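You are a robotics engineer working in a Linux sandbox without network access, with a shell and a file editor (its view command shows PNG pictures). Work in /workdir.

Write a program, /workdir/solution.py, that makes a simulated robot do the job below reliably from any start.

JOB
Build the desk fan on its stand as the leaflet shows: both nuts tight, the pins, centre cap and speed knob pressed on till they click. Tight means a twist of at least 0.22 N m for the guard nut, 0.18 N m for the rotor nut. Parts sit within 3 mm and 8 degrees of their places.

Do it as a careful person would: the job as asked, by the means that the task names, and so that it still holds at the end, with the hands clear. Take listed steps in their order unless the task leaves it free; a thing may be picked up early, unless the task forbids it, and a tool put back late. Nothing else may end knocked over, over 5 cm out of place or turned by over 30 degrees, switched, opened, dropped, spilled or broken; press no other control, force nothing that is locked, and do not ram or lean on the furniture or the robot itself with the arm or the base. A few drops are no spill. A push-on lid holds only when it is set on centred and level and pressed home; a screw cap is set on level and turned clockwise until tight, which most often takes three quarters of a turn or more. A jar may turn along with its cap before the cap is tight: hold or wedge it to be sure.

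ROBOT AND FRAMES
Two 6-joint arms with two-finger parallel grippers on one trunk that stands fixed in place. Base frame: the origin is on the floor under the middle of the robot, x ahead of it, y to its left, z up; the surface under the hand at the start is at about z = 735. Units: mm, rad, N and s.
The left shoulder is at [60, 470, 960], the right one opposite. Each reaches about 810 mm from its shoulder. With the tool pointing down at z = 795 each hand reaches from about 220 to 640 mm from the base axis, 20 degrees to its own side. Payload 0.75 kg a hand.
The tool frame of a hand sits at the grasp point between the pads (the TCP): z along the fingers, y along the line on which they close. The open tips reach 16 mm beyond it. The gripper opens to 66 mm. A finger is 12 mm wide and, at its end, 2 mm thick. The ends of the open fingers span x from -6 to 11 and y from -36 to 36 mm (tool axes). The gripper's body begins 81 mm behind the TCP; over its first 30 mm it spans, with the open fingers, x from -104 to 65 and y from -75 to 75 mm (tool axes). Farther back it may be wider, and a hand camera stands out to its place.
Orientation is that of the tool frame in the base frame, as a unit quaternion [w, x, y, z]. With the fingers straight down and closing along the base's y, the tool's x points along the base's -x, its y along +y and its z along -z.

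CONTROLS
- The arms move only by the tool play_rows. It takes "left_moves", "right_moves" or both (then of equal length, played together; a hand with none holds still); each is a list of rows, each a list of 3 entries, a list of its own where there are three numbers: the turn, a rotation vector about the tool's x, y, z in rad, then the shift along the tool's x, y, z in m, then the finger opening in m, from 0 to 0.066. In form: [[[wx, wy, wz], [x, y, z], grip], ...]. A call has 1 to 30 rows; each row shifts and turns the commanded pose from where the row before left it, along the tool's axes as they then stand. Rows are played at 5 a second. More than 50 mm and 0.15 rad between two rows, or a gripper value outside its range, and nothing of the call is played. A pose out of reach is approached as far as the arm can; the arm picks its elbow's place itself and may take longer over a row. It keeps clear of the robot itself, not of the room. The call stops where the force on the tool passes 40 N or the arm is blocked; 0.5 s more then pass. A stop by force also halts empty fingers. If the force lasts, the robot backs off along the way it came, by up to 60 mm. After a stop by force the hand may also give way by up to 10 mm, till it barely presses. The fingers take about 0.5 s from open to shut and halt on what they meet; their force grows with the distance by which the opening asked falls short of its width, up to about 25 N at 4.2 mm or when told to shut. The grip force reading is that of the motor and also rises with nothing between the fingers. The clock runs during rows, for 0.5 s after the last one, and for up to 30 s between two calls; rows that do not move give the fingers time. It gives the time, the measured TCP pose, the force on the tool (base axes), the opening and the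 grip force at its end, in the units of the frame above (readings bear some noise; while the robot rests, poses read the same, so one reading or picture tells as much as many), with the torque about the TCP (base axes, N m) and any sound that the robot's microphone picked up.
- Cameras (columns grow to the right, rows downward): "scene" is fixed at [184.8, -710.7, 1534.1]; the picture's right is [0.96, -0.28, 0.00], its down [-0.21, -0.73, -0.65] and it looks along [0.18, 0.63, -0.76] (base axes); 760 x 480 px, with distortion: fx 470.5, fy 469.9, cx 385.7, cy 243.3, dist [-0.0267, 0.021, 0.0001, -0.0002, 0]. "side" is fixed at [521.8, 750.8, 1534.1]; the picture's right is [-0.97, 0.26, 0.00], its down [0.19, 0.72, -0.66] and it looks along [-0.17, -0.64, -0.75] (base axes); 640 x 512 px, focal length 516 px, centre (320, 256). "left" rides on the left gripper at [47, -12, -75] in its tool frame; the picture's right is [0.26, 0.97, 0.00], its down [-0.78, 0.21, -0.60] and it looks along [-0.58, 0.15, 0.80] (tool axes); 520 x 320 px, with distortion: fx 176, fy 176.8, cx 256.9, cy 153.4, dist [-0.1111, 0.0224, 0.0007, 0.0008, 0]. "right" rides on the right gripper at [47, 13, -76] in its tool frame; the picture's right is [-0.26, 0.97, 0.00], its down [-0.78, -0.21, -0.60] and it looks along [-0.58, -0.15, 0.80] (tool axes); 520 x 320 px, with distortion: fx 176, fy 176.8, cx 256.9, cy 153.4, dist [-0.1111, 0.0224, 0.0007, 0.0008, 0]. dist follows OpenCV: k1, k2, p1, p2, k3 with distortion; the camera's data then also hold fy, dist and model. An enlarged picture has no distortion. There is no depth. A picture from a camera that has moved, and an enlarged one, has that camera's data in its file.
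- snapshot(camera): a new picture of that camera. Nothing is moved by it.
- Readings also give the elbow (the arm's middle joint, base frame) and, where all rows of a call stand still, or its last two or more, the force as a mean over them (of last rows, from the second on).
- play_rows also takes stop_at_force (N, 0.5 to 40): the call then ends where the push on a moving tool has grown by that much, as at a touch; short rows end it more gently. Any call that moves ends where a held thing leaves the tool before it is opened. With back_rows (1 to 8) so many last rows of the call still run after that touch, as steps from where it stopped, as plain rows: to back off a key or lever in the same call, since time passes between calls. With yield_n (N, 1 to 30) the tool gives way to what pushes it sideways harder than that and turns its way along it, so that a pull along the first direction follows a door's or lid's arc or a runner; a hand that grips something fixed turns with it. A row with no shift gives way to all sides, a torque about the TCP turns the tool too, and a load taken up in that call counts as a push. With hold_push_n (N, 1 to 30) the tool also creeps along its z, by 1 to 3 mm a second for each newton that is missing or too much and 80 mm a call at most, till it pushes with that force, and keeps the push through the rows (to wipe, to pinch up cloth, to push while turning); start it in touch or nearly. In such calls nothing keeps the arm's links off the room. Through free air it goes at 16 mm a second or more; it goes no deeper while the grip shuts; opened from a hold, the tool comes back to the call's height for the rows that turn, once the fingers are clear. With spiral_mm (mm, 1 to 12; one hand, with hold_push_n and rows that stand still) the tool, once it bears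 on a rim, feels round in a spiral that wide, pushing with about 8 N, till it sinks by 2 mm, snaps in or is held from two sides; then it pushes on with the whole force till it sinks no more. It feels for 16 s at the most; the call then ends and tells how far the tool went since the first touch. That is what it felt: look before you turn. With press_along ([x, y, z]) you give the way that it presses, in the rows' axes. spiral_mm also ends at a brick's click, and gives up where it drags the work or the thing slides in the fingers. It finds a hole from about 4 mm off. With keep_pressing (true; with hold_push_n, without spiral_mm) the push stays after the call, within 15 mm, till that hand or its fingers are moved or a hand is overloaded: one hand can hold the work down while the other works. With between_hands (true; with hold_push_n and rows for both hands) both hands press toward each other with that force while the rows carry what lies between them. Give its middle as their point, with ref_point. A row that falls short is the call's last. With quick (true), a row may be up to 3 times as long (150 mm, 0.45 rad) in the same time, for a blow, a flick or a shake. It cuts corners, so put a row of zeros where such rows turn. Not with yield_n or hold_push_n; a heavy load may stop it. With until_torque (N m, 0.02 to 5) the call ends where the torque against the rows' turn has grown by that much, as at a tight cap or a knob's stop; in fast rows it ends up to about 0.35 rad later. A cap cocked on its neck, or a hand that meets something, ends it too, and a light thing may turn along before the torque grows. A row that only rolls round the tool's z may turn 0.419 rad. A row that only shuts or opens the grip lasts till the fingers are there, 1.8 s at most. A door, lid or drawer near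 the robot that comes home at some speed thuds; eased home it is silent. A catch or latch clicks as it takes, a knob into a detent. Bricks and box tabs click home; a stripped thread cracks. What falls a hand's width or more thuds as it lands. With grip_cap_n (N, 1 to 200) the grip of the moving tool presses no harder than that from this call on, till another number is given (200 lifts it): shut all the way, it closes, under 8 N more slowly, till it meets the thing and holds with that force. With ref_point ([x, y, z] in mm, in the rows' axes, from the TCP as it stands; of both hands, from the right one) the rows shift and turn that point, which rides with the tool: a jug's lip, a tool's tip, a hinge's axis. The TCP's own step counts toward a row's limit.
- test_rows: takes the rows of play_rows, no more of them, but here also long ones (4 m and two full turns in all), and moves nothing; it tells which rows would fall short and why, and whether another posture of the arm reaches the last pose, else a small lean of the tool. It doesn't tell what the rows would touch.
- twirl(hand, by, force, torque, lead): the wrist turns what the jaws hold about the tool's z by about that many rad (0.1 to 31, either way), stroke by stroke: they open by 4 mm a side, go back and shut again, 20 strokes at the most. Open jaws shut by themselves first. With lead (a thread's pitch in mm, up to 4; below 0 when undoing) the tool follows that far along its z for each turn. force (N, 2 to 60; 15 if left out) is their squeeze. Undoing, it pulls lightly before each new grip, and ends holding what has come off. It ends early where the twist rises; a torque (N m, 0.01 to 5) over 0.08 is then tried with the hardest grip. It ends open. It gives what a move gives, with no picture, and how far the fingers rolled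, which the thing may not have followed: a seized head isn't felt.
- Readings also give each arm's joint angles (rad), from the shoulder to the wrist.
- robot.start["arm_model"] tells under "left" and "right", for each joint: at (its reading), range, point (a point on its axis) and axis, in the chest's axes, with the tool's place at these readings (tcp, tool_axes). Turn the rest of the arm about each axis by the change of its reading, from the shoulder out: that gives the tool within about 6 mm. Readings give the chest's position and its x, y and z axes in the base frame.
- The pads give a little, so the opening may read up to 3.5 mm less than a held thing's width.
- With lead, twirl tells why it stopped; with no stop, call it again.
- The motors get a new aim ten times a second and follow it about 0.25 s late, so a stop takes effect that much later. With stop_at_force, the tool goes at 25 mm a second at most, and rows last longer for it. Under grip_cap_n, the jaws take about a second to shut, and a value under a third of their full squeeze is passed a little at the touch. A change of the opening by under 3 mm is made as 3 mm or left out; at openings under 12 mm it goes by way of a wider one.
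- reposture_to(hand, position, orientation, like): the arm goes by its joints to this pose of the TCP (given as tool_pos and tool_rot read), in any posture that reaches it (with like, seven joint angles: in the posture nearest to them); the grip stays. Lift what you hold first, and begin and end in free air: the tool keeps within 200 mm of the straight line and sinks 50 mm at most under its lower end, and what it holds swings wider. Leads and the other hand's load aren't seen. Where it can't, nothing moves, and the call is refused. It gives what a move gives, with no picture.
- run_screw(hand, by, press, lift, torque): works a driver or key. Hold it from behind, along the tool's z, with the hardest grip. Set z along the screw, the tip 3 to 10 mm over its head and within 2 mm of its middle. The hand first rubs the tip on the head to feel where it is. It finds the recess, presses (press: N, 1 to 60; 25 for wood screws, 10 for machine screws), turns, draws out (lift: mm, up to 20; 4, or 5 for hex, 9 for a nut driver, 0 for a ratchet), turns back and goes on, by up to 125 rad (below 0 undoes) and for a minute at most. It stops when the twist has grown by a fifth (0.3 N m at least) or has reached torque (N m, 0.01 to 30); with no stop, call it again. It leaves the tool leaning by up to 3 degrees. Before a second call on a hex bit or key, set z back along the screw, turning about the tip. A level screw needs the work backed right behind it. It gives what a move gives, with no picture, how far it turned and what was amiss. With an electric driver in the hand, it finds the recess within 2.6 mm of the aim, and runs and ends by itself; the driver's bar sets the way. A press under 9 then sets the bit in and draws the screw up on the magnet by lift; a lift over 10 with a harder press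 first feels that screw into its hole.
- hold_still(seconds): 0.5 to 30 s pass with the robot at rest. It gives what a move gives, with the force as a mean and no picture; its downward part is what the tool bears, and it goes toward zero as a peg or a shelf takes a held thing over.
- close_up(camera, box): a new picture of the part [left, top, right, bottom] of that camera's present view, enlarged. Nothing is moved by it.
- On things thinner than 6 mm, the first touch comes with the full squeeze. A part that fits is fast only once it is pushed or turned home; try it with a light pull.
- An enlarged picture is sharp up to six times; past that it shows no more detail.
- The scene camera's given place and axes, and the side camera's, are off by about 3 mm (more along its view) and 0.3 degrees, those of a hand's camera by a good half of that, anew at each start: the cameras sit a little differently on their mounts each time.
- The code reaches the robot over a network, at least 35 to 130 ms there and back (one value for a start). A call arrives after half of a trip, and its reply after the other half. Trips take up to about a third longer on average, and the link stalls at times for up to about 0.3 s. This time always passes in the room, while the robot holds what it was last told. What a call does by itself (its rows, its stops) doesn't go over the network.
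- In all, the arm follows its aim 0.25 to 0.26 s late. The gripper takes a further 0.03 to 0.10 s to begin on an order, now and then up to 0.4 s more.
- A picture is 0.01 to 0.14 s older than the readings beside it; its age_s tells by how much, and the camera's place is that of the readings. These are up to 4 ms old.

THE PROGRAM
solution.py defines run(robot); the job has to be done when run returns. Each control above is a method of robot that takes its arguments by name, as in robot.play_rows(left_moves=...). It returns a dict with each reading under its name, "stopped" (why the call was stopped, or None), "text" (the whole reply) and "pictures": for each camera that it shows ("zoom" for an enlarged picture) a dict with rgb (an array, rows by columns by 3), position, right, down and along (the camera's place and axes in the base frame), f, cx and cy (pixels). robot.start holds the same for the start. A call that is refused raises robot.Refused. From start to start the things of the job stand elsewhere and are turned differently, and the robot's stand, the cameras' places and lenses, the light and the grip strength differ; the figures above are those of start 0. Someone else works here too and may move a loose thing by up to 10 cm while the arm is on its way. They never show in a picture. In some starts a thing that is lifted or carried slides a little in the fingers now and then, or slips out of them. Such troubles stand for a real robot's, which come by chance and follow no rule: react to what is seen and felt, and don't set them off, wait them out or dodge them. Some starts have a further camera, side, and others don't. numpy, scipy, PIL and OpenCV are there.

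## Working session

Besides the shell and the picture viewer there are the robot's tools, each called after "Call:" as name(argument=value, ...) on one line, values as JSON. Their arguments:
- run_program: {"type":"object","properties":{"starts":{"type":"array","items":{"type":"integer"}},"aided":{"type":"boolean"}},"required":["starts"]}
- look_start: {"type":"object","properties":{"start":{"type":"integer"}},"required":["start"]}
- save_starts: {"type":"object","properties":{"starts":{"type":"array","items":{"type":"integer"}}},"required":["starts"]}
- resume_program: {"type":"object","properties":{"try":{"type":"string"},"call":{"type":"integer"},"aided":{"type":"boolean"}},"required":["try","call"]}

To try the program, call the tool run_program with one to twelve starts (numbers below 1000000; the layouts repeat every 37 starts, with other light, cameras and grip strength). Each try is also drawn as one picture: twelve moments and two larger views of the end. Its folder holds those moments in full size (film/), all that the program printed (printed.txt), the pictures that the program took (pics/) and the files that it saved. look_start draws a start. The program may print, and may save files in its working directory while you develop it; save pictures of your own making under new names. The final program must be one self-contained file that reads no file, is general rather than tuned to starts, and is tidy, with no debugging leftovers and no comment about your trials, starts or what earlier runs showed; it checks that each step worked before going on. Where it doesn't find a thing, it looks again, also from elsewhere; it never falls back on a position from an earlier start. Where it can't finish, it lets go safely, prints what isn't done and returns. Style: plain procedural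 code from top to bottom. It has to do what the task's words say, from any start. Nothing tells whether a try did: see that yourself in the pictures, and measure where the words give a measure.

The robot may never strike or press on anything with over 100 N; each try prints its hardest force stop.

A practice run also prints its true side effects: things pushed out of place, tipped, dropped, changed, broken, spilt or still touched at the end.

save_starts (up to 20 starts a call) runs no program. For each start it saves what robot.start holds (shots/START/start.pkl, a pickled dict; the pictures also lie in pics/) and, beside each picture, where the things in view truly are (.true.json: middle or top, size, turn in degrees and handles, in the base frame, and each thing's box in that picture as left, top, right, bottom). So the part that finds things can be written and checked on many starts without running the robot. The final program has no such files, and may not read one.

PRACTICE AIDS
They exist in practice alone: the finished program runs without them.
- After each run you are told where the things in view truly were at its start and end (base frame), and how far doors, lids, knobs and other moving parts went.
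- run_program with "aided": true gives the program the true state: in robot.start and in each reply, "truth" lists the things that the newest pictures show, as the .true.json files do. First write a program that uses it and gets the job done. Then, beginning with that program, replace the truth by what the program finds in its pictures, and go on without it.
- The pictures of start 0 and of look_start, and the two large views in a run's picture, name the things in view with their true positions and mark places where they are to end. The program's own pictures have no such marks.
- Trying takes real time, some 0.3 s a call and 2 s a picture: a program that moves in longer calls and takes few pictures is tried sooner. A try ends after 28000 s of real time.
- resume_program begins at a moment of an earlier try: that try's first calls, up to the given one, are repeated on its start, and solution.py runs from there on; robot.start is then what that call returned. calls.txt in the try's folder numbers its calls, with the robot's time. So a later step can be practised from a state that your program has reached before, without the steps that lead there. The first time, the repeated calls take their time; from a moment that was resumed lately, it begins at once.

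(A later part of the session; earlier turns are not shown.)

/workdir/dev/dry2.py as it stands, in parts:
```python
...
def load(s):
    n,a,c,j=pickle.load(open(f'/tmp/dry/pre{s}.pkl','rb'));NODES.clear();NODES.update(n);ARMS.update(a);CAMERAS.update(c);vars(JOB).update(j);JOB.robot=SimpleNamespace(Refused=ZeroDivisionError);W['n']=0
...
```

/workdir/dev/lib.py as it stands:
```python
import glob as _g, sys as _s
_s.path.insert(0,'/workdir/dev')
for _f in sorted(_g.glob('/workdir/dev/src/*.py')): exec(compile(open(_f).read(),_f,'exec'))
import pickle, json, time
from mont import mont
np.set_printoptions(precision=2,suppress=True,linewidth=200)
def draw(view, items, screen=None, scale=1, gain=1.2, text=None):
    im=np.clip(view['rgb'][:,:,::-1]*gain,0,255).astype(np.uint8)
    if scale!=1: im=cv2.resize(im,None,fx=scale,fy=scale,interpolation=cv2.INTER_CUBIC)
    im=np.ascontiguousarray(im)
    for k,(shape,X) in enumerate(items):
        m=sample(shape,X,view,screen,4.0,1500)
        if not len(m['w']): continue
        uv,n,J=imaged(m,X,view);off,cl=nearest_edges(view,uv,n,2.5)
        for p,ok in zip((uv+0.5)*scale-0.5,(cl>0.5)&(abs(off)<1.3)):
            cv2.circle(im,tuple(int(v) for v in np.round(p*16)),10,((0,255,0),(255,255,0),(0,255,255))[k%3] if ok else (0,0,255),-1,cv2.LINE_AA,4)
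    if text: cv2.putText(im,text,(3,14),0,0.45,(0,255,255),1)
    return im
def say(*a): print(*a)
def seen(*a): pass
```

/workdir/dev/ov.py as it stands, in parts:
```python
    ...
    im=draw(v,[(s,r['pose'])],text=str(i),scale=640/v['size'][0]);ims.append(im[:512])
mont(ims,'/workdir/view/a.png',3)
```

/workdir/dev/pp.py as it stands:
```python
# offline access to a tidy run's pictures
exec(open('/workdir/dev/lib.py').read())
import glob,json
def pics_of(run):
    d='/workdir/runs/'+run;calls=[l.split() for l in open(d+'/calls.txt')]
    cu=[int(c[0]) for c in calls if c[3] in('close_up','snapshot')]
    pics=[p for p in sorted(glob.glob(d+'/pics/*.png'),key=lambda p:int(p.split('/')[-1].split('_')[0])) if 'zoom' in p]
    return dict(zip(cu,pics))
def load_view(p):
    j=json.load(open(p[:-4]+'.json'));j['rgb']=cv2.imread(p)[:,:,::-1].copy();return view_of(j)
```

Call:
run_program(starts=[537,558,603,641,679,719,758,797,843,883,895,963])

```text
start 537: the program ran to its end; ended at 1400 s after 1707 calls; force stops 0; side effects: none; picture: runs/061_start537/film.png
truly, at the start (base frame, mm): fan stand middle [594.0, 84.0, 818.0], turned 91.0 degrees; rear guard middle [602.0, 326.0, 757.0], turned -99.0 degrees; brass spacer middle [419.0, 34.0, 740.0], turned 114.0 degrees; rotor hub middle [439.0, 113.0, 744.0], turned 39.0 degrees; fan blade middle [297.0, -126.0, 748.0], turned -49.0 degrees; fan blade middle [327.0, -21.0, 748.0], turned 93.0 degrees; fan blade middle [287.0, 156.0, 748.0], turned -75.0 degrees; fan blade middle [403.0, -181.0, 748.0], turned 148.0 degrees; hub cover middle [302.0, 322.0, 742.0], turned 79.0 degrees; front guard middle [565.0, -123.0, 768.0], turned -102.0 degrees; guard nut middle [419.0, 344.0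, 741.0], turned -118.0 degrees; rotor nut middle [416.0, 549.0, 745.0], turned -173.0 degrees; guard pin middle [420.0, -79.0, 742.0], turned -134.0 degrees; guard pin middle [298.0, -240.0, 742.0], turned -56.0 degrees; guard pin middle [584.0, -261.0, 742.0], turned 0.0 degrees; guard pin middle [349.0, -342.0, 742.0], turned 137.0 degrees
truly, at the end (base frame, mm): fan stand middle [384.0, 148.0, 818.0], turned 78.0 degrees; rear guard middle [350.0, 154.0, 852.0], turned -102.0 degrees; brass spacer middle [350.0, 155.0, 851.0], turned 100.0 degrees; rotor hub middle [350.0, 155.0, 865.0], turned 74.0 degrees; fan blade middle [366.0, 198.0, 873.0], turned 76.0 degrees; fan blade middle [307.0, 173.0, 873.0], turned 164.0 degrees; fan blade middle [393.0, 139.0, 873.0], turned -14.0 degrees; fan blade middle [332.0, 113.0, 873.0], turned -107.0 degrees; hub cover middle [349.0, 156.0, 881.0], turned 156.0 degrees; front guard middle [350.0, 154.0, 904.0], turned -12.0 degrees; guard nut middle [350.0, 155.0, 839.0], turned -150.0 degrees; rotor nut middle [350.0, 155.0, 899.0], turned 105.0 degrees; guard pin middle [404.0, 70.0, 881.0], turned -70.0 degrees; guard pin middle [296.0, 238.0, 880.0], turned 97.0 degrees; guard pin middle [434.0, 209.0, 880.0], turned 5.0 degrees; guard pin middle [266.0, 100.0, 881.0], turned -74.0 degrees
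The fan is built.

start 558: the program ran to its end; ended at 1434 s after 1700 calls; force stops 1, the hardest at 40 N; side effects: none; picture: runs/061_start558/film.png
truly, at the start (base frame, mm): fan stand middle [552.0, 16.0, 818.0], turned -102.0 degrees; rear guard middle [588.0, 244.0, 757.0], turned -90.0 degrees; brass spacer middle [493.0, -114.0, 740.0], turned -95.0 degrees; rotor hub middle [307.0, 154.0, 744.0], turned 88.0 degrees; fan blade middle [327.0, 16.0, 748.0], turned -17.0 degrees; fan blade middle [336.0, -99.0, 748.0], turned 9.0 degrees; fan blade middle [263.0, -195.0, 748.0], turned 88.0 degrees; fan blade middle [383.0, -226.0, 748.0], turned 41.0 degrees; hub cover middle [341.0, 327.0, 742.0], turned -105.0 degrees; front guard middle [552.0, -277.0, 768.0], turned -3.0 degrees; guard nut middle [394.0, 98.0, 741.0], turned -178.0 degrees; rotor nut middle [389.0, 224.0, 745.0], turned 58.0 degrees; guard pin middle [409.0, -301.0, 742.0], turned -111.0 degrees; guard pin middle [508.0, -436.0, 742.0], turned 148.0 degrees; guard pin middle [268.0, -311.0, 742.0], turned -7.0 degrees; guard pin middle [294.0, -275.0, 742.0], turned -80.0 degrees
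truly, at the end (base frame, mm): fan stand middle [357.0, -77.0, 818.0], turned -100.0 degrees; rear guard middle [392.0, -83.0, 852.0], turned -100.0 degrees; brass spacer middle [392.0, -83.0, 851.0], turned -47.0 degrees; rotor hub middle [392.0, -83.0, 865.0], turned 76.0 degrees; fan blade middle [408.0, -40.0, 873.0], turned 74.0 degrees; fan blade middle [349.0, -67.0, 873.0], turned 165.0 degrees; fan blade middle [377.0, -126.0, 873.0], turned -103.0 degrees; fan blade middle [435.0, -98.0, 873.0], turned -12.0 degrees; hub cover middle [392.0, -82.0, 881.0], turned -89.0 degrees; front guard middle [392.0, -84.0, 904.0], turned -10.0 degrees; guard nut middle [392.0, -83.0, 839.0], turned -141.0 degrees; rotor nut middle [392.0, -83.0, 899.0], turned 83.0 degrees; guard pin middle [310.0, -141.0, 880.0], turned -111.0 degrees; guard pin middle [473.0, -26.0, 880.0], turned 93.0 degrees; guard pin middle [334.0, -2.0, 881.0], turned 174.0 degrees; guard pin middle [449.0, -165.0, 880.0], turned -57.0 degrees
The fan is built.

start 603: the program ran to its end; ended at 1545 s after 1679 calls; force stops 0; side effects: none; picture: runs/061_start603/film.png
truly, at the start (base frame, mm): fan stand middle [493.0, 45.0, 818.0], turned -98.0 degrees; rear guard middle [481.0, 404.0, 757.0], turned 3.0 degrees; brass spacer middle [288.0, 260.0, 740.0], turned 60.0 degrees; rotor hub middle [398.0, 265.0, 744.0], turned -86.0 degrees; fan blade middle [299.0, 94.0, 748.0], turned 62.0 degrees; fan blade middle [291.0, 7.0, 748.0], turned -10.0 degrees; fan blade middle [260.0, -167.0, 748.0], turned -162.0 degrees; fan blade middle [349.0, -186.0, 748.0], turned -90.0 degrees; hub cover middle [335.0, 354.0, 742.0], turned 173.0 degrees; front guard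 middle [510.0, -181.0, 768.0], turned -161.0 degrees; guard nut middle [233.0, 197.0, 741.0], turned 167.0 degrees; rotor nut middle [240.0, 339.0, 745.0], turned 138.0 degrees; guard pin middle [494.0, -363.0, 742.0], turned 104.0 degrees; guard pin middle [329.0, -274.0, 742.0], turned 160.0 degrees; guard pin middle [434.0, -351.0, 742.0], turned -51.0 degrees; guard pin middle [220.0, 32.0, 742.0], turned 92.0 degrees
truly, at the end (base frame, mm): fan stand middle [359.0, 77.0, 818.0], turned -95.0 degrees; rear guard middle [394.0, 74.0, 852.0], turned -5.0 degrees; brass spacer middle [394.0, 74.0, 851.0], turned -11.0 degrees; rotor hub middle [394.0, 74.0, 865.0], turned -99.0 degrees; fan blade middle [350.0, 86.0, 873.0], turned 171.0 degrees; fan blade middle [405.0, 119.0, 873.0], turned 82.0 degrees; fan blade middle [438.0, 62.0, 873.0], turned -9.0 degrees; fan blade middle [382.0, 30.0, 873.0], turned -99.0 degrees; hub cover middle [393.0, 74.0, 881.0], turned 135.0 degrees; front guard middle [395.0, 73.0, 904.0], turned -95.0 degrees; guard nut middle [394.0, 74.0, 839.0], turned -55.0 degrees; rotor nut middle [394.0, 74.0, 899.0], turned 132.0 degrees; guard pin middle [459.0, -3.0, 880.0], turned -76.0 degrees; guard pin middle [470.0, 138.0, 880.0], turned 78.0 degrees; guard pin middle [329.0, 150.0, 880.0], turned 92.0 degrees; guard pin middle [318.0, 9.0, 880.0], turned -120.0 degrees
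The fan is built.

start 641: the program ran to its end; ended at 1536 s after 1780 calls; force stops 0; side effects: none; picture: runs/061_start641/film.png
truly, at the start (base frame, mm): fan stand middle [526.0, -4.0, 818.0], turned 73.0 degrees; rear guard middle [510.0, 221.0, 757.0], turned -80.0 degrees; brass spacer middle [336.0, 166.0, 740.0], turned -140.0 degrees; rotor hub middle [319.0, 459.0, 744.0], turned -73.0 degrees; fan blade middle [565.0, -391.0, 748.0], turned -7.0 degrees; fan blade middle [290.0, -304.0, 748.0], turned 7.0 degrees; fan blade middle [287.0, 6.0, 748.0], turned 154.0 degrees; fan blade middle [301.0, -77.0, 748.0], turned -166.0 degrees; hub cover middle [253.0, 317.0, 742.0], turned -73.0 degrees; front guard middle [523.0, -216.0, 768.0], turned -87.0 degrees; guard nut middle [327.0, 109.0, 741.0], turned -86.0 degrees; rotor nut middle [235.0, 136.0, 745.0], turned -85.0 degrees; guard pin middle [377.0, -297.0, 742.0], turned -139.0 degrees; guard pin middle [429.0, -414.0, 742.0], turned -45.0 degrees; guard pin middle [367.0, -133.0, 742.0], turned 153.0 degrees; guard pin middle [223.0, -370.0, 742.0], turned 37.0 degrees
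truly, at the end (base frame, mm): fan stand middle [298.0, -40.0, 818.0], turned 167.0 degrees; rear guard middle [291.0, -74.0, 852.0], turned -103.0 degrees; brass spacer middle [290.0, -74.0, 851.0], turned -109.0 degrees; rotor hub middle [290.0, -74.0, 865.0], turned -17.0 degrees; fan blade middle [307.0, -32.0, 873.0], turned 74.0 degrees; fan blade middle [272.0, -116.0, 873.0], turned -107.0 degrees; fan blade middle [248.0, -57.0, 873.0], turned 163.0 degrees; fan blade middle [333.0, -92.0, 873.0], turned -16.0 degrees; hub cover middle [290.0, -75.0, 881.0], turned -10.0 degrees; front guard middle [290.0, -74.0, 904.0], turned -13.0 degrees; guard nut middle [290.0, -74.0, 839.0], turned -61.0 degrees; rotor nut middle [290.0, -74.0, 899.0], turned -19.0 degrees; guard pin middle [206.0, -127.0, 880.0], turned -148.0 degrees; guard pin middle [376.0, -22.0, 880.0], turned -41.0 degrees; guard pin middle [239.0, 11.0, 880.0], turned -154.0 degrees; guard pin middle [344.0, -159.0, 880.0], turned -40.0 degrees
The fan is built.

start 679: the program ran to its end; ended at 1584 s after 1935 calls; force stops 10, the hardest at 45 N; side effects: none; picture: runs/061_start679/film.png
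truly, at the start (base frame, mm): fan stand middle [358.0, 96.0, 818.0], turned 87.0 degrees; rear guard middle [538.0, 321.0, 757.0], turned -102.0 degrees; brass spacer middle [498.0, -29.0, 740.0], turned -123.0 degrees; rotor hub middle [345.0, 282.0, 744.0], turned -91.0 degrees; fan blade middle [342.0, -193.0, 748.0], turned 2.0 degrees; fan blade middle [626.0, 114.0, 748.0], turned -40.0 degrees; fan blade middle [623.0, 26.0, 748.0], turned -11.0 degrees; fan blade middle [535.0, 103.0, 748.0], turned 125.0 degrees; hub cover middle [499.0, 492.0, 742.0], turned 29.0 degrees; front guard middle [528.0, -160.0, 768.0], turned -93.0 degrees; guard nut middle [362.0, 497.0, 741.0], turned -154.0 degrees; rotor nut middle [282.0, 585.0, 745.0], turned 39.0 degrees; guard pin middle [338.0, -75.0, 742.0], turned -160.0 degrees; guard pin middle [281.0, -96.0, 742.0], turned 105.0 degrees; guard pin middle [400.0, -19.0, 742.0], turned 93.0 degrees; guard pin middle [558.0, -335.0, 742.0], turned 126.0 degrees
truly, at the end (base frame, mm): fan stand middle [343.0, 97.0, 818.0], turned 76.0 degrees; rear guard middle [309.0, 105.0, 852.0], turned 167.0 degrees; brass spacer middle [308.0, 106.0, 851.0], turned -65.0 degrees; rotor hub middle [309.0, 105.0, 865.0], turned 163.0 degrees; fan blade middle [291.0, 62.0, 873.0], turned -106.0 degrees; fan blade middle [350.0, 86.0, 873.0], turned -19.0 degrees; fan blade middle [266.0, 122.0, 873.0], turned 165.0 degrees; fan blade middle [326.0, 147.0, 873.0], turned 74.0 degrees; hub cover middle [308.0, 104.0, 881.0], turned -43.0 degrees; front guard middle [309.0, 104.0, 904.0], turned -96.0 degrees; guard nut middle [309.0, 105.0, 839.0], turned 144.0 degrees; rotor nut middle [309.0, 105.0, 899.0], turned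 -48.0 degrees; guard pin middle [361.0, 20.0, 880.0], turned -57.0 degrees; guard pin middle [386.0, 168.0, 880.0], turned 67.0 degrees; guard pin middle [224.0, 52.0, 880.0], turned -90.0 degrees; guard pin middle [558.0, -335.0, 742.0], turned 126.0 degrees
Stopped because the pin 3 does not go home. Not done: pin 3, pin 4, cap.

start 719: the program ran to its end; ended at 1590 s after 1804 calls; force stops 0; side effects: none; picture: runs/061_start719/film.png
truly, at the start (base frame, mm): fan stand middle [445.0, 36.0, 818.0], turned -92.0 degrees; rear guard middle [480.0, 280.0, 757.0], turned -90.0 degrees; brass spacer middle [315.0, 165.0, 740.0], turned 81.0 degrees; rotor hub middle [308.0, 248.0, 744.0], turned 84.0 degrees; fan blade middle [276.0, -83.0, 748.0], turned -122.0 degrees; fan blade middle [279.0, 9.0, 748.0], turned 70.0 degrees; fan blade middle [278.0, -226.0, 748.0], turned -78.0 degrees; fan blade middle [347.0, -224.0, 748.0], turned -95.0 degrees; hub cover middle [296.0, 342.0, 742.0], turned 40.0 degrees; front guard middle [531.0, -164.0, 768.0], turned -4.0 degrees; guard nut middle [308.0, 516.0, 741.0], turned 28.0 degrees; rotor nut middle [233.0, 169.0, 745.0], turned -76.0 degrees; guard pin middle [432.0, -293.0, 742.0], turned -134.0 degrees; guard pin middle [372.0, -111.0, 742.0], turned -18.0 degrees; guard pin middle [479.0, -350.0, 742.0], turned -17.0 degrees; guard pin middle [379.0, -68.0, 742.0], turned 161.0 degrees
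truly, at the end (base frame, mm): fan stand middle [287.0, 202.0, 818.0], turned 167.0 degrees; rear guard middle [279.0, 168.0, 852.0], turned -102.0 degrees; brass spacer middle [279.0, 169.0, 851.0], turned 52.0 degrees; rotor hub middle [279.0, 168.0, 865.0], turned 73.0 degrees; fan blade middle [296.0, 211.0, 873.0], turned 74.0 degrees; fan blade middle [322.0, 151.0, 873.0], turned -15.0 degrees; fan blade middle [237.0, 187.0, 873.0], turned 161.0 degrees; fan blade middle [261.0, 126.0, 873.0], turned -108.0 degrees; hub cover middle [279.0, 169.0, 881.0], turned 108.0 degrees; front guard middle [279.0, 167.0, 904.0], turned -12.0 degrees; guard nut middle [279.0, 168.0, 839.0], turned -23.0 degrees; rotor nut middle [279.0, 168.0, 899.0], turned 7.0 degrees; guard pin middle [224.0, 251.0, 881.0], turned 102.0 degrees; guard pin middle [196.0, 113.0, 880.0], turned -133.0 degrees; guard pin middle [334.0, 84.0, 880.0], turned -55.0 degrees; guard pin middle [363.0, 223.0, 880.0], turned 5.0 degrees
The fan is built.

start 758: the program ran to its end; ended at 1556 s after 1720 calls; force stops 0; side effects: none; picture: runs/061_start758/film.png
truly, at the start (base frame, mm): fan stand middle [586.0, 30.0, 818.0], turned -5.0 degrees; rear guard middle [552.0, 413.0, 757.0], turned 114.0 degrees; brass spacer middle [277.0, 318.0, 740.0], turned -82.0 degrees; rotor hub middle [369.0, 289.0, 744.0], turned 65.0 degrees; fan blade middle [377.0, 15.0, 748.0], turned -176.0 degrees; fan blade middle [392.0, 104.0, 748.0], turned 99.0 degrees; fan blade middle [457.0, -3.0, 748.0], turned 68.0 degrees; fan blade middle [336.0, -97.0, 748.0], turned 24.0 degrees; hub cover middle [360.0, 382.0, 742.0], turned 135.0 degrees; front guard middle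 [565.0, -277.0, 768.0], turned 82.0 degrees; guard nut middle [254.0, 182.0, 741.0], turned 127.0 degrees; rotor nut middle [357.0, 488.0, 745.0], turned 177.0 degrees; guard pin middle [432.0, -261.0, 742.0], turned 95.0 degrees; guard pin middle [517.0, -114.0, 742.0], turned -74.0 degrees; guard pin middle [380.0, -373.0, 742.0], turned -127.0 degrees; guard pin middle [305.0, -236.0, 742.0], turned -46.0 degrees
truly, at the end (base frame, mm): fan stand middle [421.0, 97.0, 818.0], turned 71.0 degrees; rear guard middle [388.0, 108.0, 852.0], turned 71.0 degrees; brass spacer middle [388.0, 108.0, 851.0], turned 31.0 degrees; rotor hub middle [388.0, 108.0, 865.0], turned 157.0 degrees; fan blade middle [348.0, 129.0, 873.0], turned 158.0 degrees; fan blade middle [429.0, 86.0, 873.0], turned -22.0 degrees; fan blade middle [367.0, 68.0, 873.0], turned -112.0 degrees; fan blade middle [411.0, 148.0, 873.0], turned 67.0 degrees; hub cover middle [388.0, 108.0, 881.0], turned 109.0 degrees; front guard middle [388.0, 108.0, 904.0], turned 71.0 degrees; guard nut middle [388.0, 108.0, 839.0], turned -94.0 degrees; rotor nut middle [388.0, 108.0, 899.0], turned 108.0 degrees; guard pin middle [432.0, 18.0, 880.0], turned -94.0 degrees; guard pin middle [344.0, 198.0, 880.0], turned 61.0 degrees; guard pin middle [298.0, 64.0, 880.0], turned -159.0 degrees; guard pin middle [478.0, 152.0, 880.0], turned 37.0 degrees
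The fan is built.

start 797: the program ran to its end; ended at 1404 s after 1712 calls; force stops 0; side effects: none; picture: runs/061_start797/film.png
truly, at the start (base frame, mm): fan stand middle [472.0, 10.0, 818.0], turned -91.0 degrees; rear guard middle [599.0, 240.0, 757.0], turned 78.0 degrees; brass spacer middle [413.0, -157.0, 740.0], turned -135.0 degrees; rotor hub middle [331.0, 218.0, 744.0], turned 173.0 degrees; fan blade middle [302.0, 82.0, 748.0], turned 129.0 degrees; fan blade middle [327.0, -122.0, 748.0], turned -63.0 degrees; fan blade middle [433.0, -242.0, 748.0], turned 179.0 degrees; fan blade middle [568.0, -380.0, 748.0], turned 30.0 degrees; hub cover middle [342.0, 307.0, 742.0], turned -6.0 degrees; front guard middle [587.0, -180.0, 768.0], turned 178.0 degrees; guard nut middle [437.0, 131.0, 741.0], turned -95.0 degrees; rotor nut middle [323.0, 494.0, 745.0], turned -135.0 degrees; guard pin middle [465.0, -125.0, 742.0], turned -104.0 degrees; guard pin middle [460.0, -333.0, 742.0], turned 102.0 degrees; guard pin middle [388.0, -295.0, 742.0], turned -164.0 degrees; guard pin middle [425.0, -102.0, 742.0], turned -167.0 degrees
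truly, at the end (base frame, mm): fan stand middle [313.0, 18.0, 818.0], turned 175.0 degrees; rear guard middle [310.0, -17.0, 852.0], turned 85.0 degrees; brass spacer middle [309.0, -17.0, 851.0], turned -66.0 degrees; rotor hub middle [310.0, -17.0, 865.0], turned 81.0 degrees; fan blade middle [354.0, -28.0, 873.0], turned -8.0 degrees; fan blade middle [265.0, -5.0, 873.0], turned 171.0 degrees; fan blade middle [297.0, -61.0, 873.0], turned -99.0 degrees; fan blade middle [321.0, 28.0, 873.0], turned 82.0 degrees; hub cover middle [309.0, -17.0, 881.0], turned -137.0 degrees; front guard middle [310.0, -17.0, 904.0], turned 175.0 degrees; guard nut middle [310.0, -17.0, 839.0], turned 176.0 degrees; rotor nut middle [310.0, -17.0, 899.0], turned 141.0 degrees; guard pin middle [375.0, -93.0, 880.0], turned -31.0 degrees; guard pin middle [234.0, -81.0, 880.0], turned -171.0 degrees; guard pin middle [387.0, 48.0, 880.0], turned 87.0 degrees; guard pin middle [246.0, 60.0, 881.0], turned -166.0 degrees
The fan is built.

start 843: the program ran to its end; ended at 1508 s after 1765 calls; force stops 0; side effects: none; picture: runs/061_start843/film.png
truly, at the start (base frame, mm): fan stand middle [512.0, -35.0, 818.0], turned 84.0 degrees; rear guard middle [575.0, 318.0, 757.0], turned 104.0 degrees; brass spacer middle [348.0, 73.0, 740.0], turned -172.0 degrees; rotor hub middle [338.0, 300.0, 744.0], turned -171.0 degrees; fan blade middle [312.0, 4.0, 748.0], turned -13.0 degrees; fan blade middle [502.0, 154.0, 748.0], turned 152.0 degrees; fan blade middle [336.0, -100.0, 748.0], turned -175.0 degrees; fan blade middle [427.0, -173.0, 748.0], turned -138.0 degrees; hub cover middle [389.0, 179.0, 742.0], turned -34.0 degrees; front guard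 middle [635.0, -313.0, 768.0], turned 161.0 degrees; guard nut middle [328.0, 389.0, 741.0], turned 166.0 degrees; rotor nut middle [413.0, 327.0, 745.0], turned 6.0 degrees; guard pin middle [319.0, -198.0, 742.0], turned -123.0 degrees; guard pin middle [321.0, -242.0, 742.0], turned -164.0 degrees; guard pin middle [483.0, -316.0, 742.0], turned 39.0 degrees; guard pin middle [284.0, -293.0, 742.0], turned 164.0 degrees
truly, at the end (base frame, mm): fan stand middle [331.0, -2.0, 818.0], turned 10.0 degrees; rear guard middle [325.0, 32.0, 852.0], turned 101.0 degrees; brass spacer middle [325.0, 33.0, 851.0], turned 79.0 degrees; rotor hub middle [325.0, 32.0, 865.0], turned -174.0 degrees; fan blade middle [326.0, -14.0, 873.0], turned -82.0 degrees; fan blade middle [326.0, 78.0, 873.0], turned 95.0 degrees; fan blade middle [279.0, 32.0, 873.0], turned -174.0 degrees; fan blade middle [371.0, 32.0, 873.0], turned 6.0 degrees; hub cover middle [325.0, 32.0, 881.0], turned -33.0 degrees; front guard middle [325.0, 31.0, 904.0], turned -169.0 degrees; guard nut middle [325.0, 32.0, 839.0], turned 123.0 degrees; rotor nut middle [325.0, 32.0, 899.0], turned -59.0 degrees; guard pin middle [408.0, -24.0, 881.0], turned -38.0 degrees; guard pin middle [269.0, -51.0, 880.0], turned -98.0 degrees; guard pin middle [242.0, 88.0, 880.0], turned -164.0 degrees; guard pin middle [381.0, 115.0, 880.0], turned 35.0 degrees
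The fan is built.

start 883: the program ran to its end; ended at 1514 s after 1690 calls; force stops 0; side effects: none; picture: runs/061_start883/film.png
truly, at the start (base frame, mm): fan stand middle [521.0, 108.0, 818.0], turned 2.0 degrees; rear guard middle [436.0, 328.0, 757.0], turned 174.0 degrees; brass spacer middle [288.0, 380.0, 740.0], turned 108.0 degrees; rotor hub middle [459.0, 514.0, 744.0], turned -96.0 degrees; fan blade middle [358.0, 174.0, 748.0], turned 51.0 degrees; fan blade middle [279.0, -116.0, 748.0], turned -88.0 degrees; fan blade middle [348.0, -4.0, 748.0], turned 176.0 degrees; fan blade middle [240.0, 136.0, 748.0], turned 165.0 degrees; hub cover middle [265.0, 442.0, 742.0], turned -94.0 degrees; front guard middle [509.0, -119.0, 768.0], turned 93.0 degrees; guard nut middle [229.0, 545.0, 741.0], turned -3.0 degrees; rotor nut middle [238.0, 257.0, 745.0], turned -32.0 degrees; guard pin middle [248.0, -260.0, 742.0], turned 132.0 degrees; guard pin middle [289.0, -222.0, 742.0], turned -5.0 degrees; guard pin middle [244.0, 70.0, 742.0], turned 169.0 degrees; guard pin middle [491.0, -262.0, 742.0], turned 23.0 degrees
truly, at the end (base frame, mm): fan stand middle [415.0, 118.0, 818.0], turned 71.0 degrees; rear guard middle [382.0, 129.0, 852.0], turned 160.0 degrees; brass spacer middle [382.0, 129.0, 851.0], turned -16.0 degrees; rotor hub middle [382.0, 130.0, 865.0], turned -114.0 degrees; fan blade middle [421.0, 106.0, 873.0], turned -25.0 degrees; fan blade middle [405.0, 170.0, 873.0], turned 66.0 degrees; fan blade middle [341.0, 152.0, 873.0], turned 158.0 degrees; fan blade middle [359.0, 90.0, 873.0], turned -114.0 degrees; hub cover middle [382.0, 129.0, 881.0], turned -141.0 degrees; front guard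 middle [383.0, 129.0, 904.0], turned 70.0 degrees; guard nut middle [382.0, 130.0, 839.0], turned 162.0 degrees; rotor nut middle [382.0, 130.0, 899.0], turned 71.0 degrees; guard pin middle [340.0, 220.0, 880.0], turned 158.0 degrees; guard pin middle [424.0, 38.0, 880.0], turned -65.0 degrees; guard pin middle [473.0, 171.0, 880.0], turned 59.0 degrees; guard pin middle [291.0, 87.0, 880.0], turned -154.0 degrees
The fan is built.

start 895: the program ran to its end; ended at 1389 s after 1766 calls; force stops 1, the hardest at 40 N; side effects: none; picture: runs/061_start895/film.png
truly, at the start (base frame, mm): fan stand middle [574.0, -161.0, 818.0], turned -77.0 degrees; rear guard middle [656.0, 176.0, 757.0], turned 112.0 degrees; brass spacer middle [336.0, -68.0, 740.0], turned 141.0 degrees; rotor hub middle [625.0, -18.0, 744.0], turned 131.0 degrees; fan blade middle [384.0, -149.0, 748.0], turned 56.0 degrees; fan blade middle [457.0, -314.0, 748.0], turned -164.0 degrees; fan blade middle [300.0, -440.0, 748.0], turned 68.0 degrees; fan blade middle [430.0, -425.0, 748.0], turned -85.0 degrees; hub cover middle [342.0, 98.0, 742.0], turned -51.0 degrees; front guard middle [586.0, -459.0, 768.0], turned 2.0 degrees; guard nut middle [260.0, -5.0, 741.0], turned 62.0 degrees; rotor nut middle [516.0, 18.0, 745.0], turned -13.0 degrees; guard pin middle [355.0, -255.0, 742.0], turned -176.0 degrees; guard pin middle [452.0, -486.0, 742.0], turned 11.0 degrees; guard pin middle [374.0, -468.0, 742.0], turned 39.0 degrees; guard pin middle [348.0, -505.0, 742.0], turned 176.0 degrees
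truly, at the end (base frame, mm): fan stand middle [385.0, -109.0, 818.0], turned -165.0 degrees; rear guard middle [395.0, -143.0, 852.0], turned 106.0 degrees; brass spacer middle [394.0, -143.0, 851.0], turned 114.0 degrees; rotor hub middle [394.0, -143.0, 865.0], turned -169.0 degrees; fan blade middle [399.0, -189.0, 873.0], turned -78.0 degrees; fan blade middle [349.0, -146.0, 873.0], turned -170.0 degrees; fan blade middle [440.0, -139.0, 873.0], turned 11.0 degrees; fan blade middle [391.0, -97.0, 873.0], turned 99.0 degrees; hub cover middle [395.0, -143.0, 881.0], turned -73.0 degrees; front guard middle [395.0, -143.0, 904.0], turned 16.0 degrees; guard nut middle [394.0, -143.0, 839.0], turned 117.0 degrees; rotor nut middle [394.0, -143.0, 899.0], turned 22.0 degrees; guard pin middle [346.0, -231.0, 880.0], turned -62.0 degrees; guard pin middle [307.0, -95.0, 880.0], turned -176.0 degrees; guard pin middle [482.0, -192.0, 880.0], turned -66.0 degrees; guard pin middle [443.0, -56.0, 880.0], turned 65.0 degrees
The fan is built.

start 963: the program ran to its end; ended at 1400 s after 1664 calls; force stops 0; side effects: none; picture: runs/061_start963/film.png
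truly, at the start (base frame, mm): fan stand middle [563.0, 5.0, 818.0], turned -94.0 degrees; rear guard middle [598.0, 238.0, 757.0], turned -178.0 degrees; brass spacer middle [421.0, 55.0, 740.0], turned 115.0 degrees; rotor hub middle [344.0, 97.0, 744.0], turned -32.0 degrees; fan blade middle [402.0, -41.0, 748.0], turned -60.0 degrees; fan blade middle [322.0, 224.0, 748.0], turned 57.0 degrees; fan blade middle [301.0, -136.0, 748.0], turned -115.0 degrees; fan blade middle [422.0, -186.0, 748.0], turned -120.0 degrees; hub cover middle [339.0, 381.0, 742.0], turned -36.0 degrees; front guard middle [570.0, -220.0, 768.0], turned 90.0 degrees; guard nut middle [411.0, 188.0, 741.0], turned 56.0 degrees; rotor nut middle [315.0, 519.0, 745.0], turned -102.0 degrees; guard pin middle [511.0, -407.0, 742.0], turned 23.0 degrees; guard pin middle [325.0, -52.0, 742.0], turned -45.0 degrees; guard pin middle [574.0, -95.0, 742.0], turned -106.0 degrees; guard pin middle [356.0, -207.0, 742.0], turned -86.0 degrees
truly, at the end (base frame, mm): fan stand middle [362.0, 181.0, 818.0], turned 163.0 degrees; rear guard middle [352.0, 148.0, 852.0], turned 163.0 degrees; brass spacer middle [352.0, 148.0, 851.0], turned 135.0 degrees; rotor hub middle [352.0, 147.0, 865.0], turned -21.0 degrees; fan blade middle [374.0, 187.0, 873.0], turned 67.0 degrees; fan blade middle [311.0, 167.0, 873.0], turned 160.0 degrees; fan blade middle [393.0, 127.0, 873.0], turned -19.0 degrees; fan blade middle [332.0, 106.0, 873.0], turned -109.0 degrees; hub cover middle [352.0, 147.0, 881.0], turned 166.0 degrees; front guard middle [352.0, 147.0, 904.0], turned 163.0 degrees; guard nut middle [352.0, 147.0, 839.0], turned 39.0 degrees; rotor nut middle [352.0, 147.0, 899.0], turned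 -171.0 degrees; guard pin middle [263.0, 101.0, 880.0], turned -135.0 degrees; guard pin middle [306.0, 236.0, 880.0], turned 119.0 degrees; guard pin middle [441.0, 194.0, 881.0], turned 64.0 degrees; guard pin middle [398.0, 59.0, 880.0], turned -81.0 degrees
The fan is built.
```

```bash
cd /workdir && export OMP_NUM_THREADS=1 && cat > /tmp/j.py <<'EOF'
exec(open('/tmp/e.py').read().split('for s in S:')[0])
import sys
def bursts(P):
    cs=sorted(P);runs=[];n=0
    for a,b in zip(cs,cs[1:]+[0]):
        n+=1
        if b!=a+1:
            if n>10: runs.append((a-n+1,n))
            n=0
    return runs
for s in (537,558,603,641,679,719,758,797,843,883,895,963):
    b=bursts(pics_of('061_start%d'%s));print(s,[x for x in b[2:] if x[1] not in (12,13)],b[-1])
P=pics_of('061_start679')
print([(k,*[int(v) for v in json.load(open(P[k][:-4]+'.json'))['position']]) for k in sorted(P) if k>1180 and k<1660 and json.load(open(P[k][:-4]+'.json'))['position'][2]<1250])
EOF
python /tmp/j.py
```

```text
537 [(135, 28)] (1252, 12)
558 [] (1302, 12)
603 [(1499, 15)] (1499, 15)
641 [(767, 14)] (1347, 12)
679 [] (1125, 12)
719 [] (1356, 12)
758 [] (1266, 12)
797 [] (1256, 12)
843 [(203, 19), (232, 28)] (1313, 12)
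883 [] (1238, 12)
895 [(222, 27)] (1749, 12)
963 [] (1234, 12)
[(1181, 394, -3, 995), (1192, 399, -4, 1016), (1195, 399, -4, 1016), (1196, 399, -4, 1016), (1214, 382, -27, 1004), (1216, 378, -29, 985), (1222, 382, -30, 999), (1224, 180, -19, 1000), (1227, 180, -19, 1000), (1232, 180, -19, 1000), (1233, 180, -19, 1000), (1235, 178, -15, 977), (1238, 178, -15, 977), (1243, 178, -15, 977), (1244, 178, -15, 977), (1246, 176, -16, 961), (1247, 176, -16, 961), (1248, 176, -16, 961), (1254, 177, -13, 953), (1255, 177, -13, 953), (1256, 177, -13, 953), (1267, 178, -19, 980), (1270, 178, -19, 980), (1271, 178, -19, 981), (1275, 198, -7, 993), (1276, 198, -7, 992), (1277, 198, -7, 992), (1290, 198, -4, 1003), (1293, 198, -4, 1004), (1294, 198, -4, 1004), (1298, 244, -101, 826), (1299, 244, -101, 826), (1301, 244, -99, 801), (1305, 242, -101, 814), (1307, 401, -14, 1035), (1310, 401, -14, 1035), (1315, 401, -14, 1035), (1316, 401, -14, 1035), (1318, 400, -15, 1008), (1321, 400, -15, 1008), (1326, 400, -15, 1008), (1327, 400, -15, 1008), (1329, 400, -16, 999), (1330, 400, -16, 999), (1331, 400, -16, 998), (1334, 400, -15, 988), (1335, 400, -15, 988), (1336, 400, -15, 988), (1344, 400, -14, 1012), (1347, 400, -14, 1012), (1348, 400, -14, 1012), (1352, 322, -28, 994), (1353, 322, -28, 994), (1354, 322, -28, 994), (1364, 322, -30, 1002), (1367, 322, -30, 1003), (1368, 322, -30, 1003), (1373, 255, -33, 845), (1374, 255, -33, 845), (1376, 254, -30, 833), (1380, 255, -31, 846), (1383, 446, 210, 998), (1386, 446, 210, 998), (1391, 446, 210, 998), (1392, 446, 210, 998), (1394, 448, 210, 974), (1397, 449, 210, 974), (1402, 449, 210, 974), (1403, 449, 210, 974), (1405, 450, 209, 963), (1406, 450, 209, 963), (1407, 450, 209, 963), (1415, 438, 224, 952), (1416, 439, 224, 952), (1417, 439, 224,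 952), (1425, 440, 222, 970), (1428, 440, 222, 970), (1429, 440, 222, 970), (1433, 351, 192, 1005), (1434, 351, 192, 1005), (1435, 351, 192, 1005), (1452, 356, 195, 1016), (1455, 356, 195, 1016), (1456, 356, 195, 1016), (1460, 348, 181, 1002), (1461, 348, 181, 1002), (1462, 348, 181, 1002), (1477, 346, 184, 1015), (1480, 346, 184, 1015), (1481, 346, 184, 1015), (1497, 357, 198, 999), (1498, 357, 198, 999), (1499, 357, 198, 999), (1513, 358, 204, 1014), (1516, 358, 204, 1014), (1517, 358, 204, 1015), (1521, 348, 171, 1001), (1522, 348, 171, 1001), (1523, 348, 171, 1001), (1540, 350, 169, 1015), (1543, 350, 169, 1016), (1544, 350, 169, 1016), (1560, 365, 203, 999), (1561, 365, 203, 998), (1562, 365, 203, 998), (1577, 370, 209, 1016), (1580, 370, 209, 1016), (1581, 370, 209, 1016), (1585, 348, 158, 999), (1586, 348, 158, 999), (1587, 348, 158, 999), (1603, 347, 161, 1016), (1606, 347, 161, 1016), (1607, 347, 161, 1016), (1623, 378, 206, 1001), (1624, 378, 206, 1001), (1625, 378, 206, 1001), (1642, 381, 214, 1015), (1645, 381, 214, 1016), (1646, 381, 214, 1016), (1650, 352, 146, 999), (1651, 352, 146, 999), (1652, 352, 146, 999)]
```

```bash
cd /workdir && export OMP_NUM_THREADS=1 && cat > dev/Q <<'EOF'
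#!/usr/bin/env python
# Q run cols w h calls... -> view/a.png
import sys
exec(open('/workdir/dev/pp.py').read())
def tile(p,t,w,h):
    im=cv2.imread(p).astype(np.float32);im=np.clip(im*np.clip(120/im.mean(),1,3),0,255).astype(np.uint8)
    s=min(w/im.shape[1],h/im.shape[0]);im=cv2.resize(im,None,fx=s,fy=s,interpolation=cv2.INTER_AREA)
    o=np.zeros((h,w,3),np.uint8);o[:im.shape[0],:im.shape[1]]=im[:h,:w];cv2.putText(o,t,(3,20),0,0.7,(0,255,255),2);return o
P=pics_of(sys.argv[1]);n,w,h=map(int,sys.argv[2:5]);cs=[]
for a in sys.argv[5:]:
    x=a.split('-');cs+=[c for c in range(int(x[0]),int(x[-1])+1) if c in P]
T=[tile(P[c],'c%d'%c,w,h) for c in cs];T+=[np.zeros((h,w,3),np.uint8)]*(-len(T)%n)
cv2.imwrite('/workdir/view/a.png',np.vstack([np.hstack(T[k:k+n]) for k in range(0,len(T),n)]))
EOF
chmod +x dev/Q; dev/Q 061_start679 4 470 290 1192 1195 1243 1246 1254 1271 1294 1329 1334 1368 1402 1405 1415 1429 1435 1456
```

```text
(no output)
```

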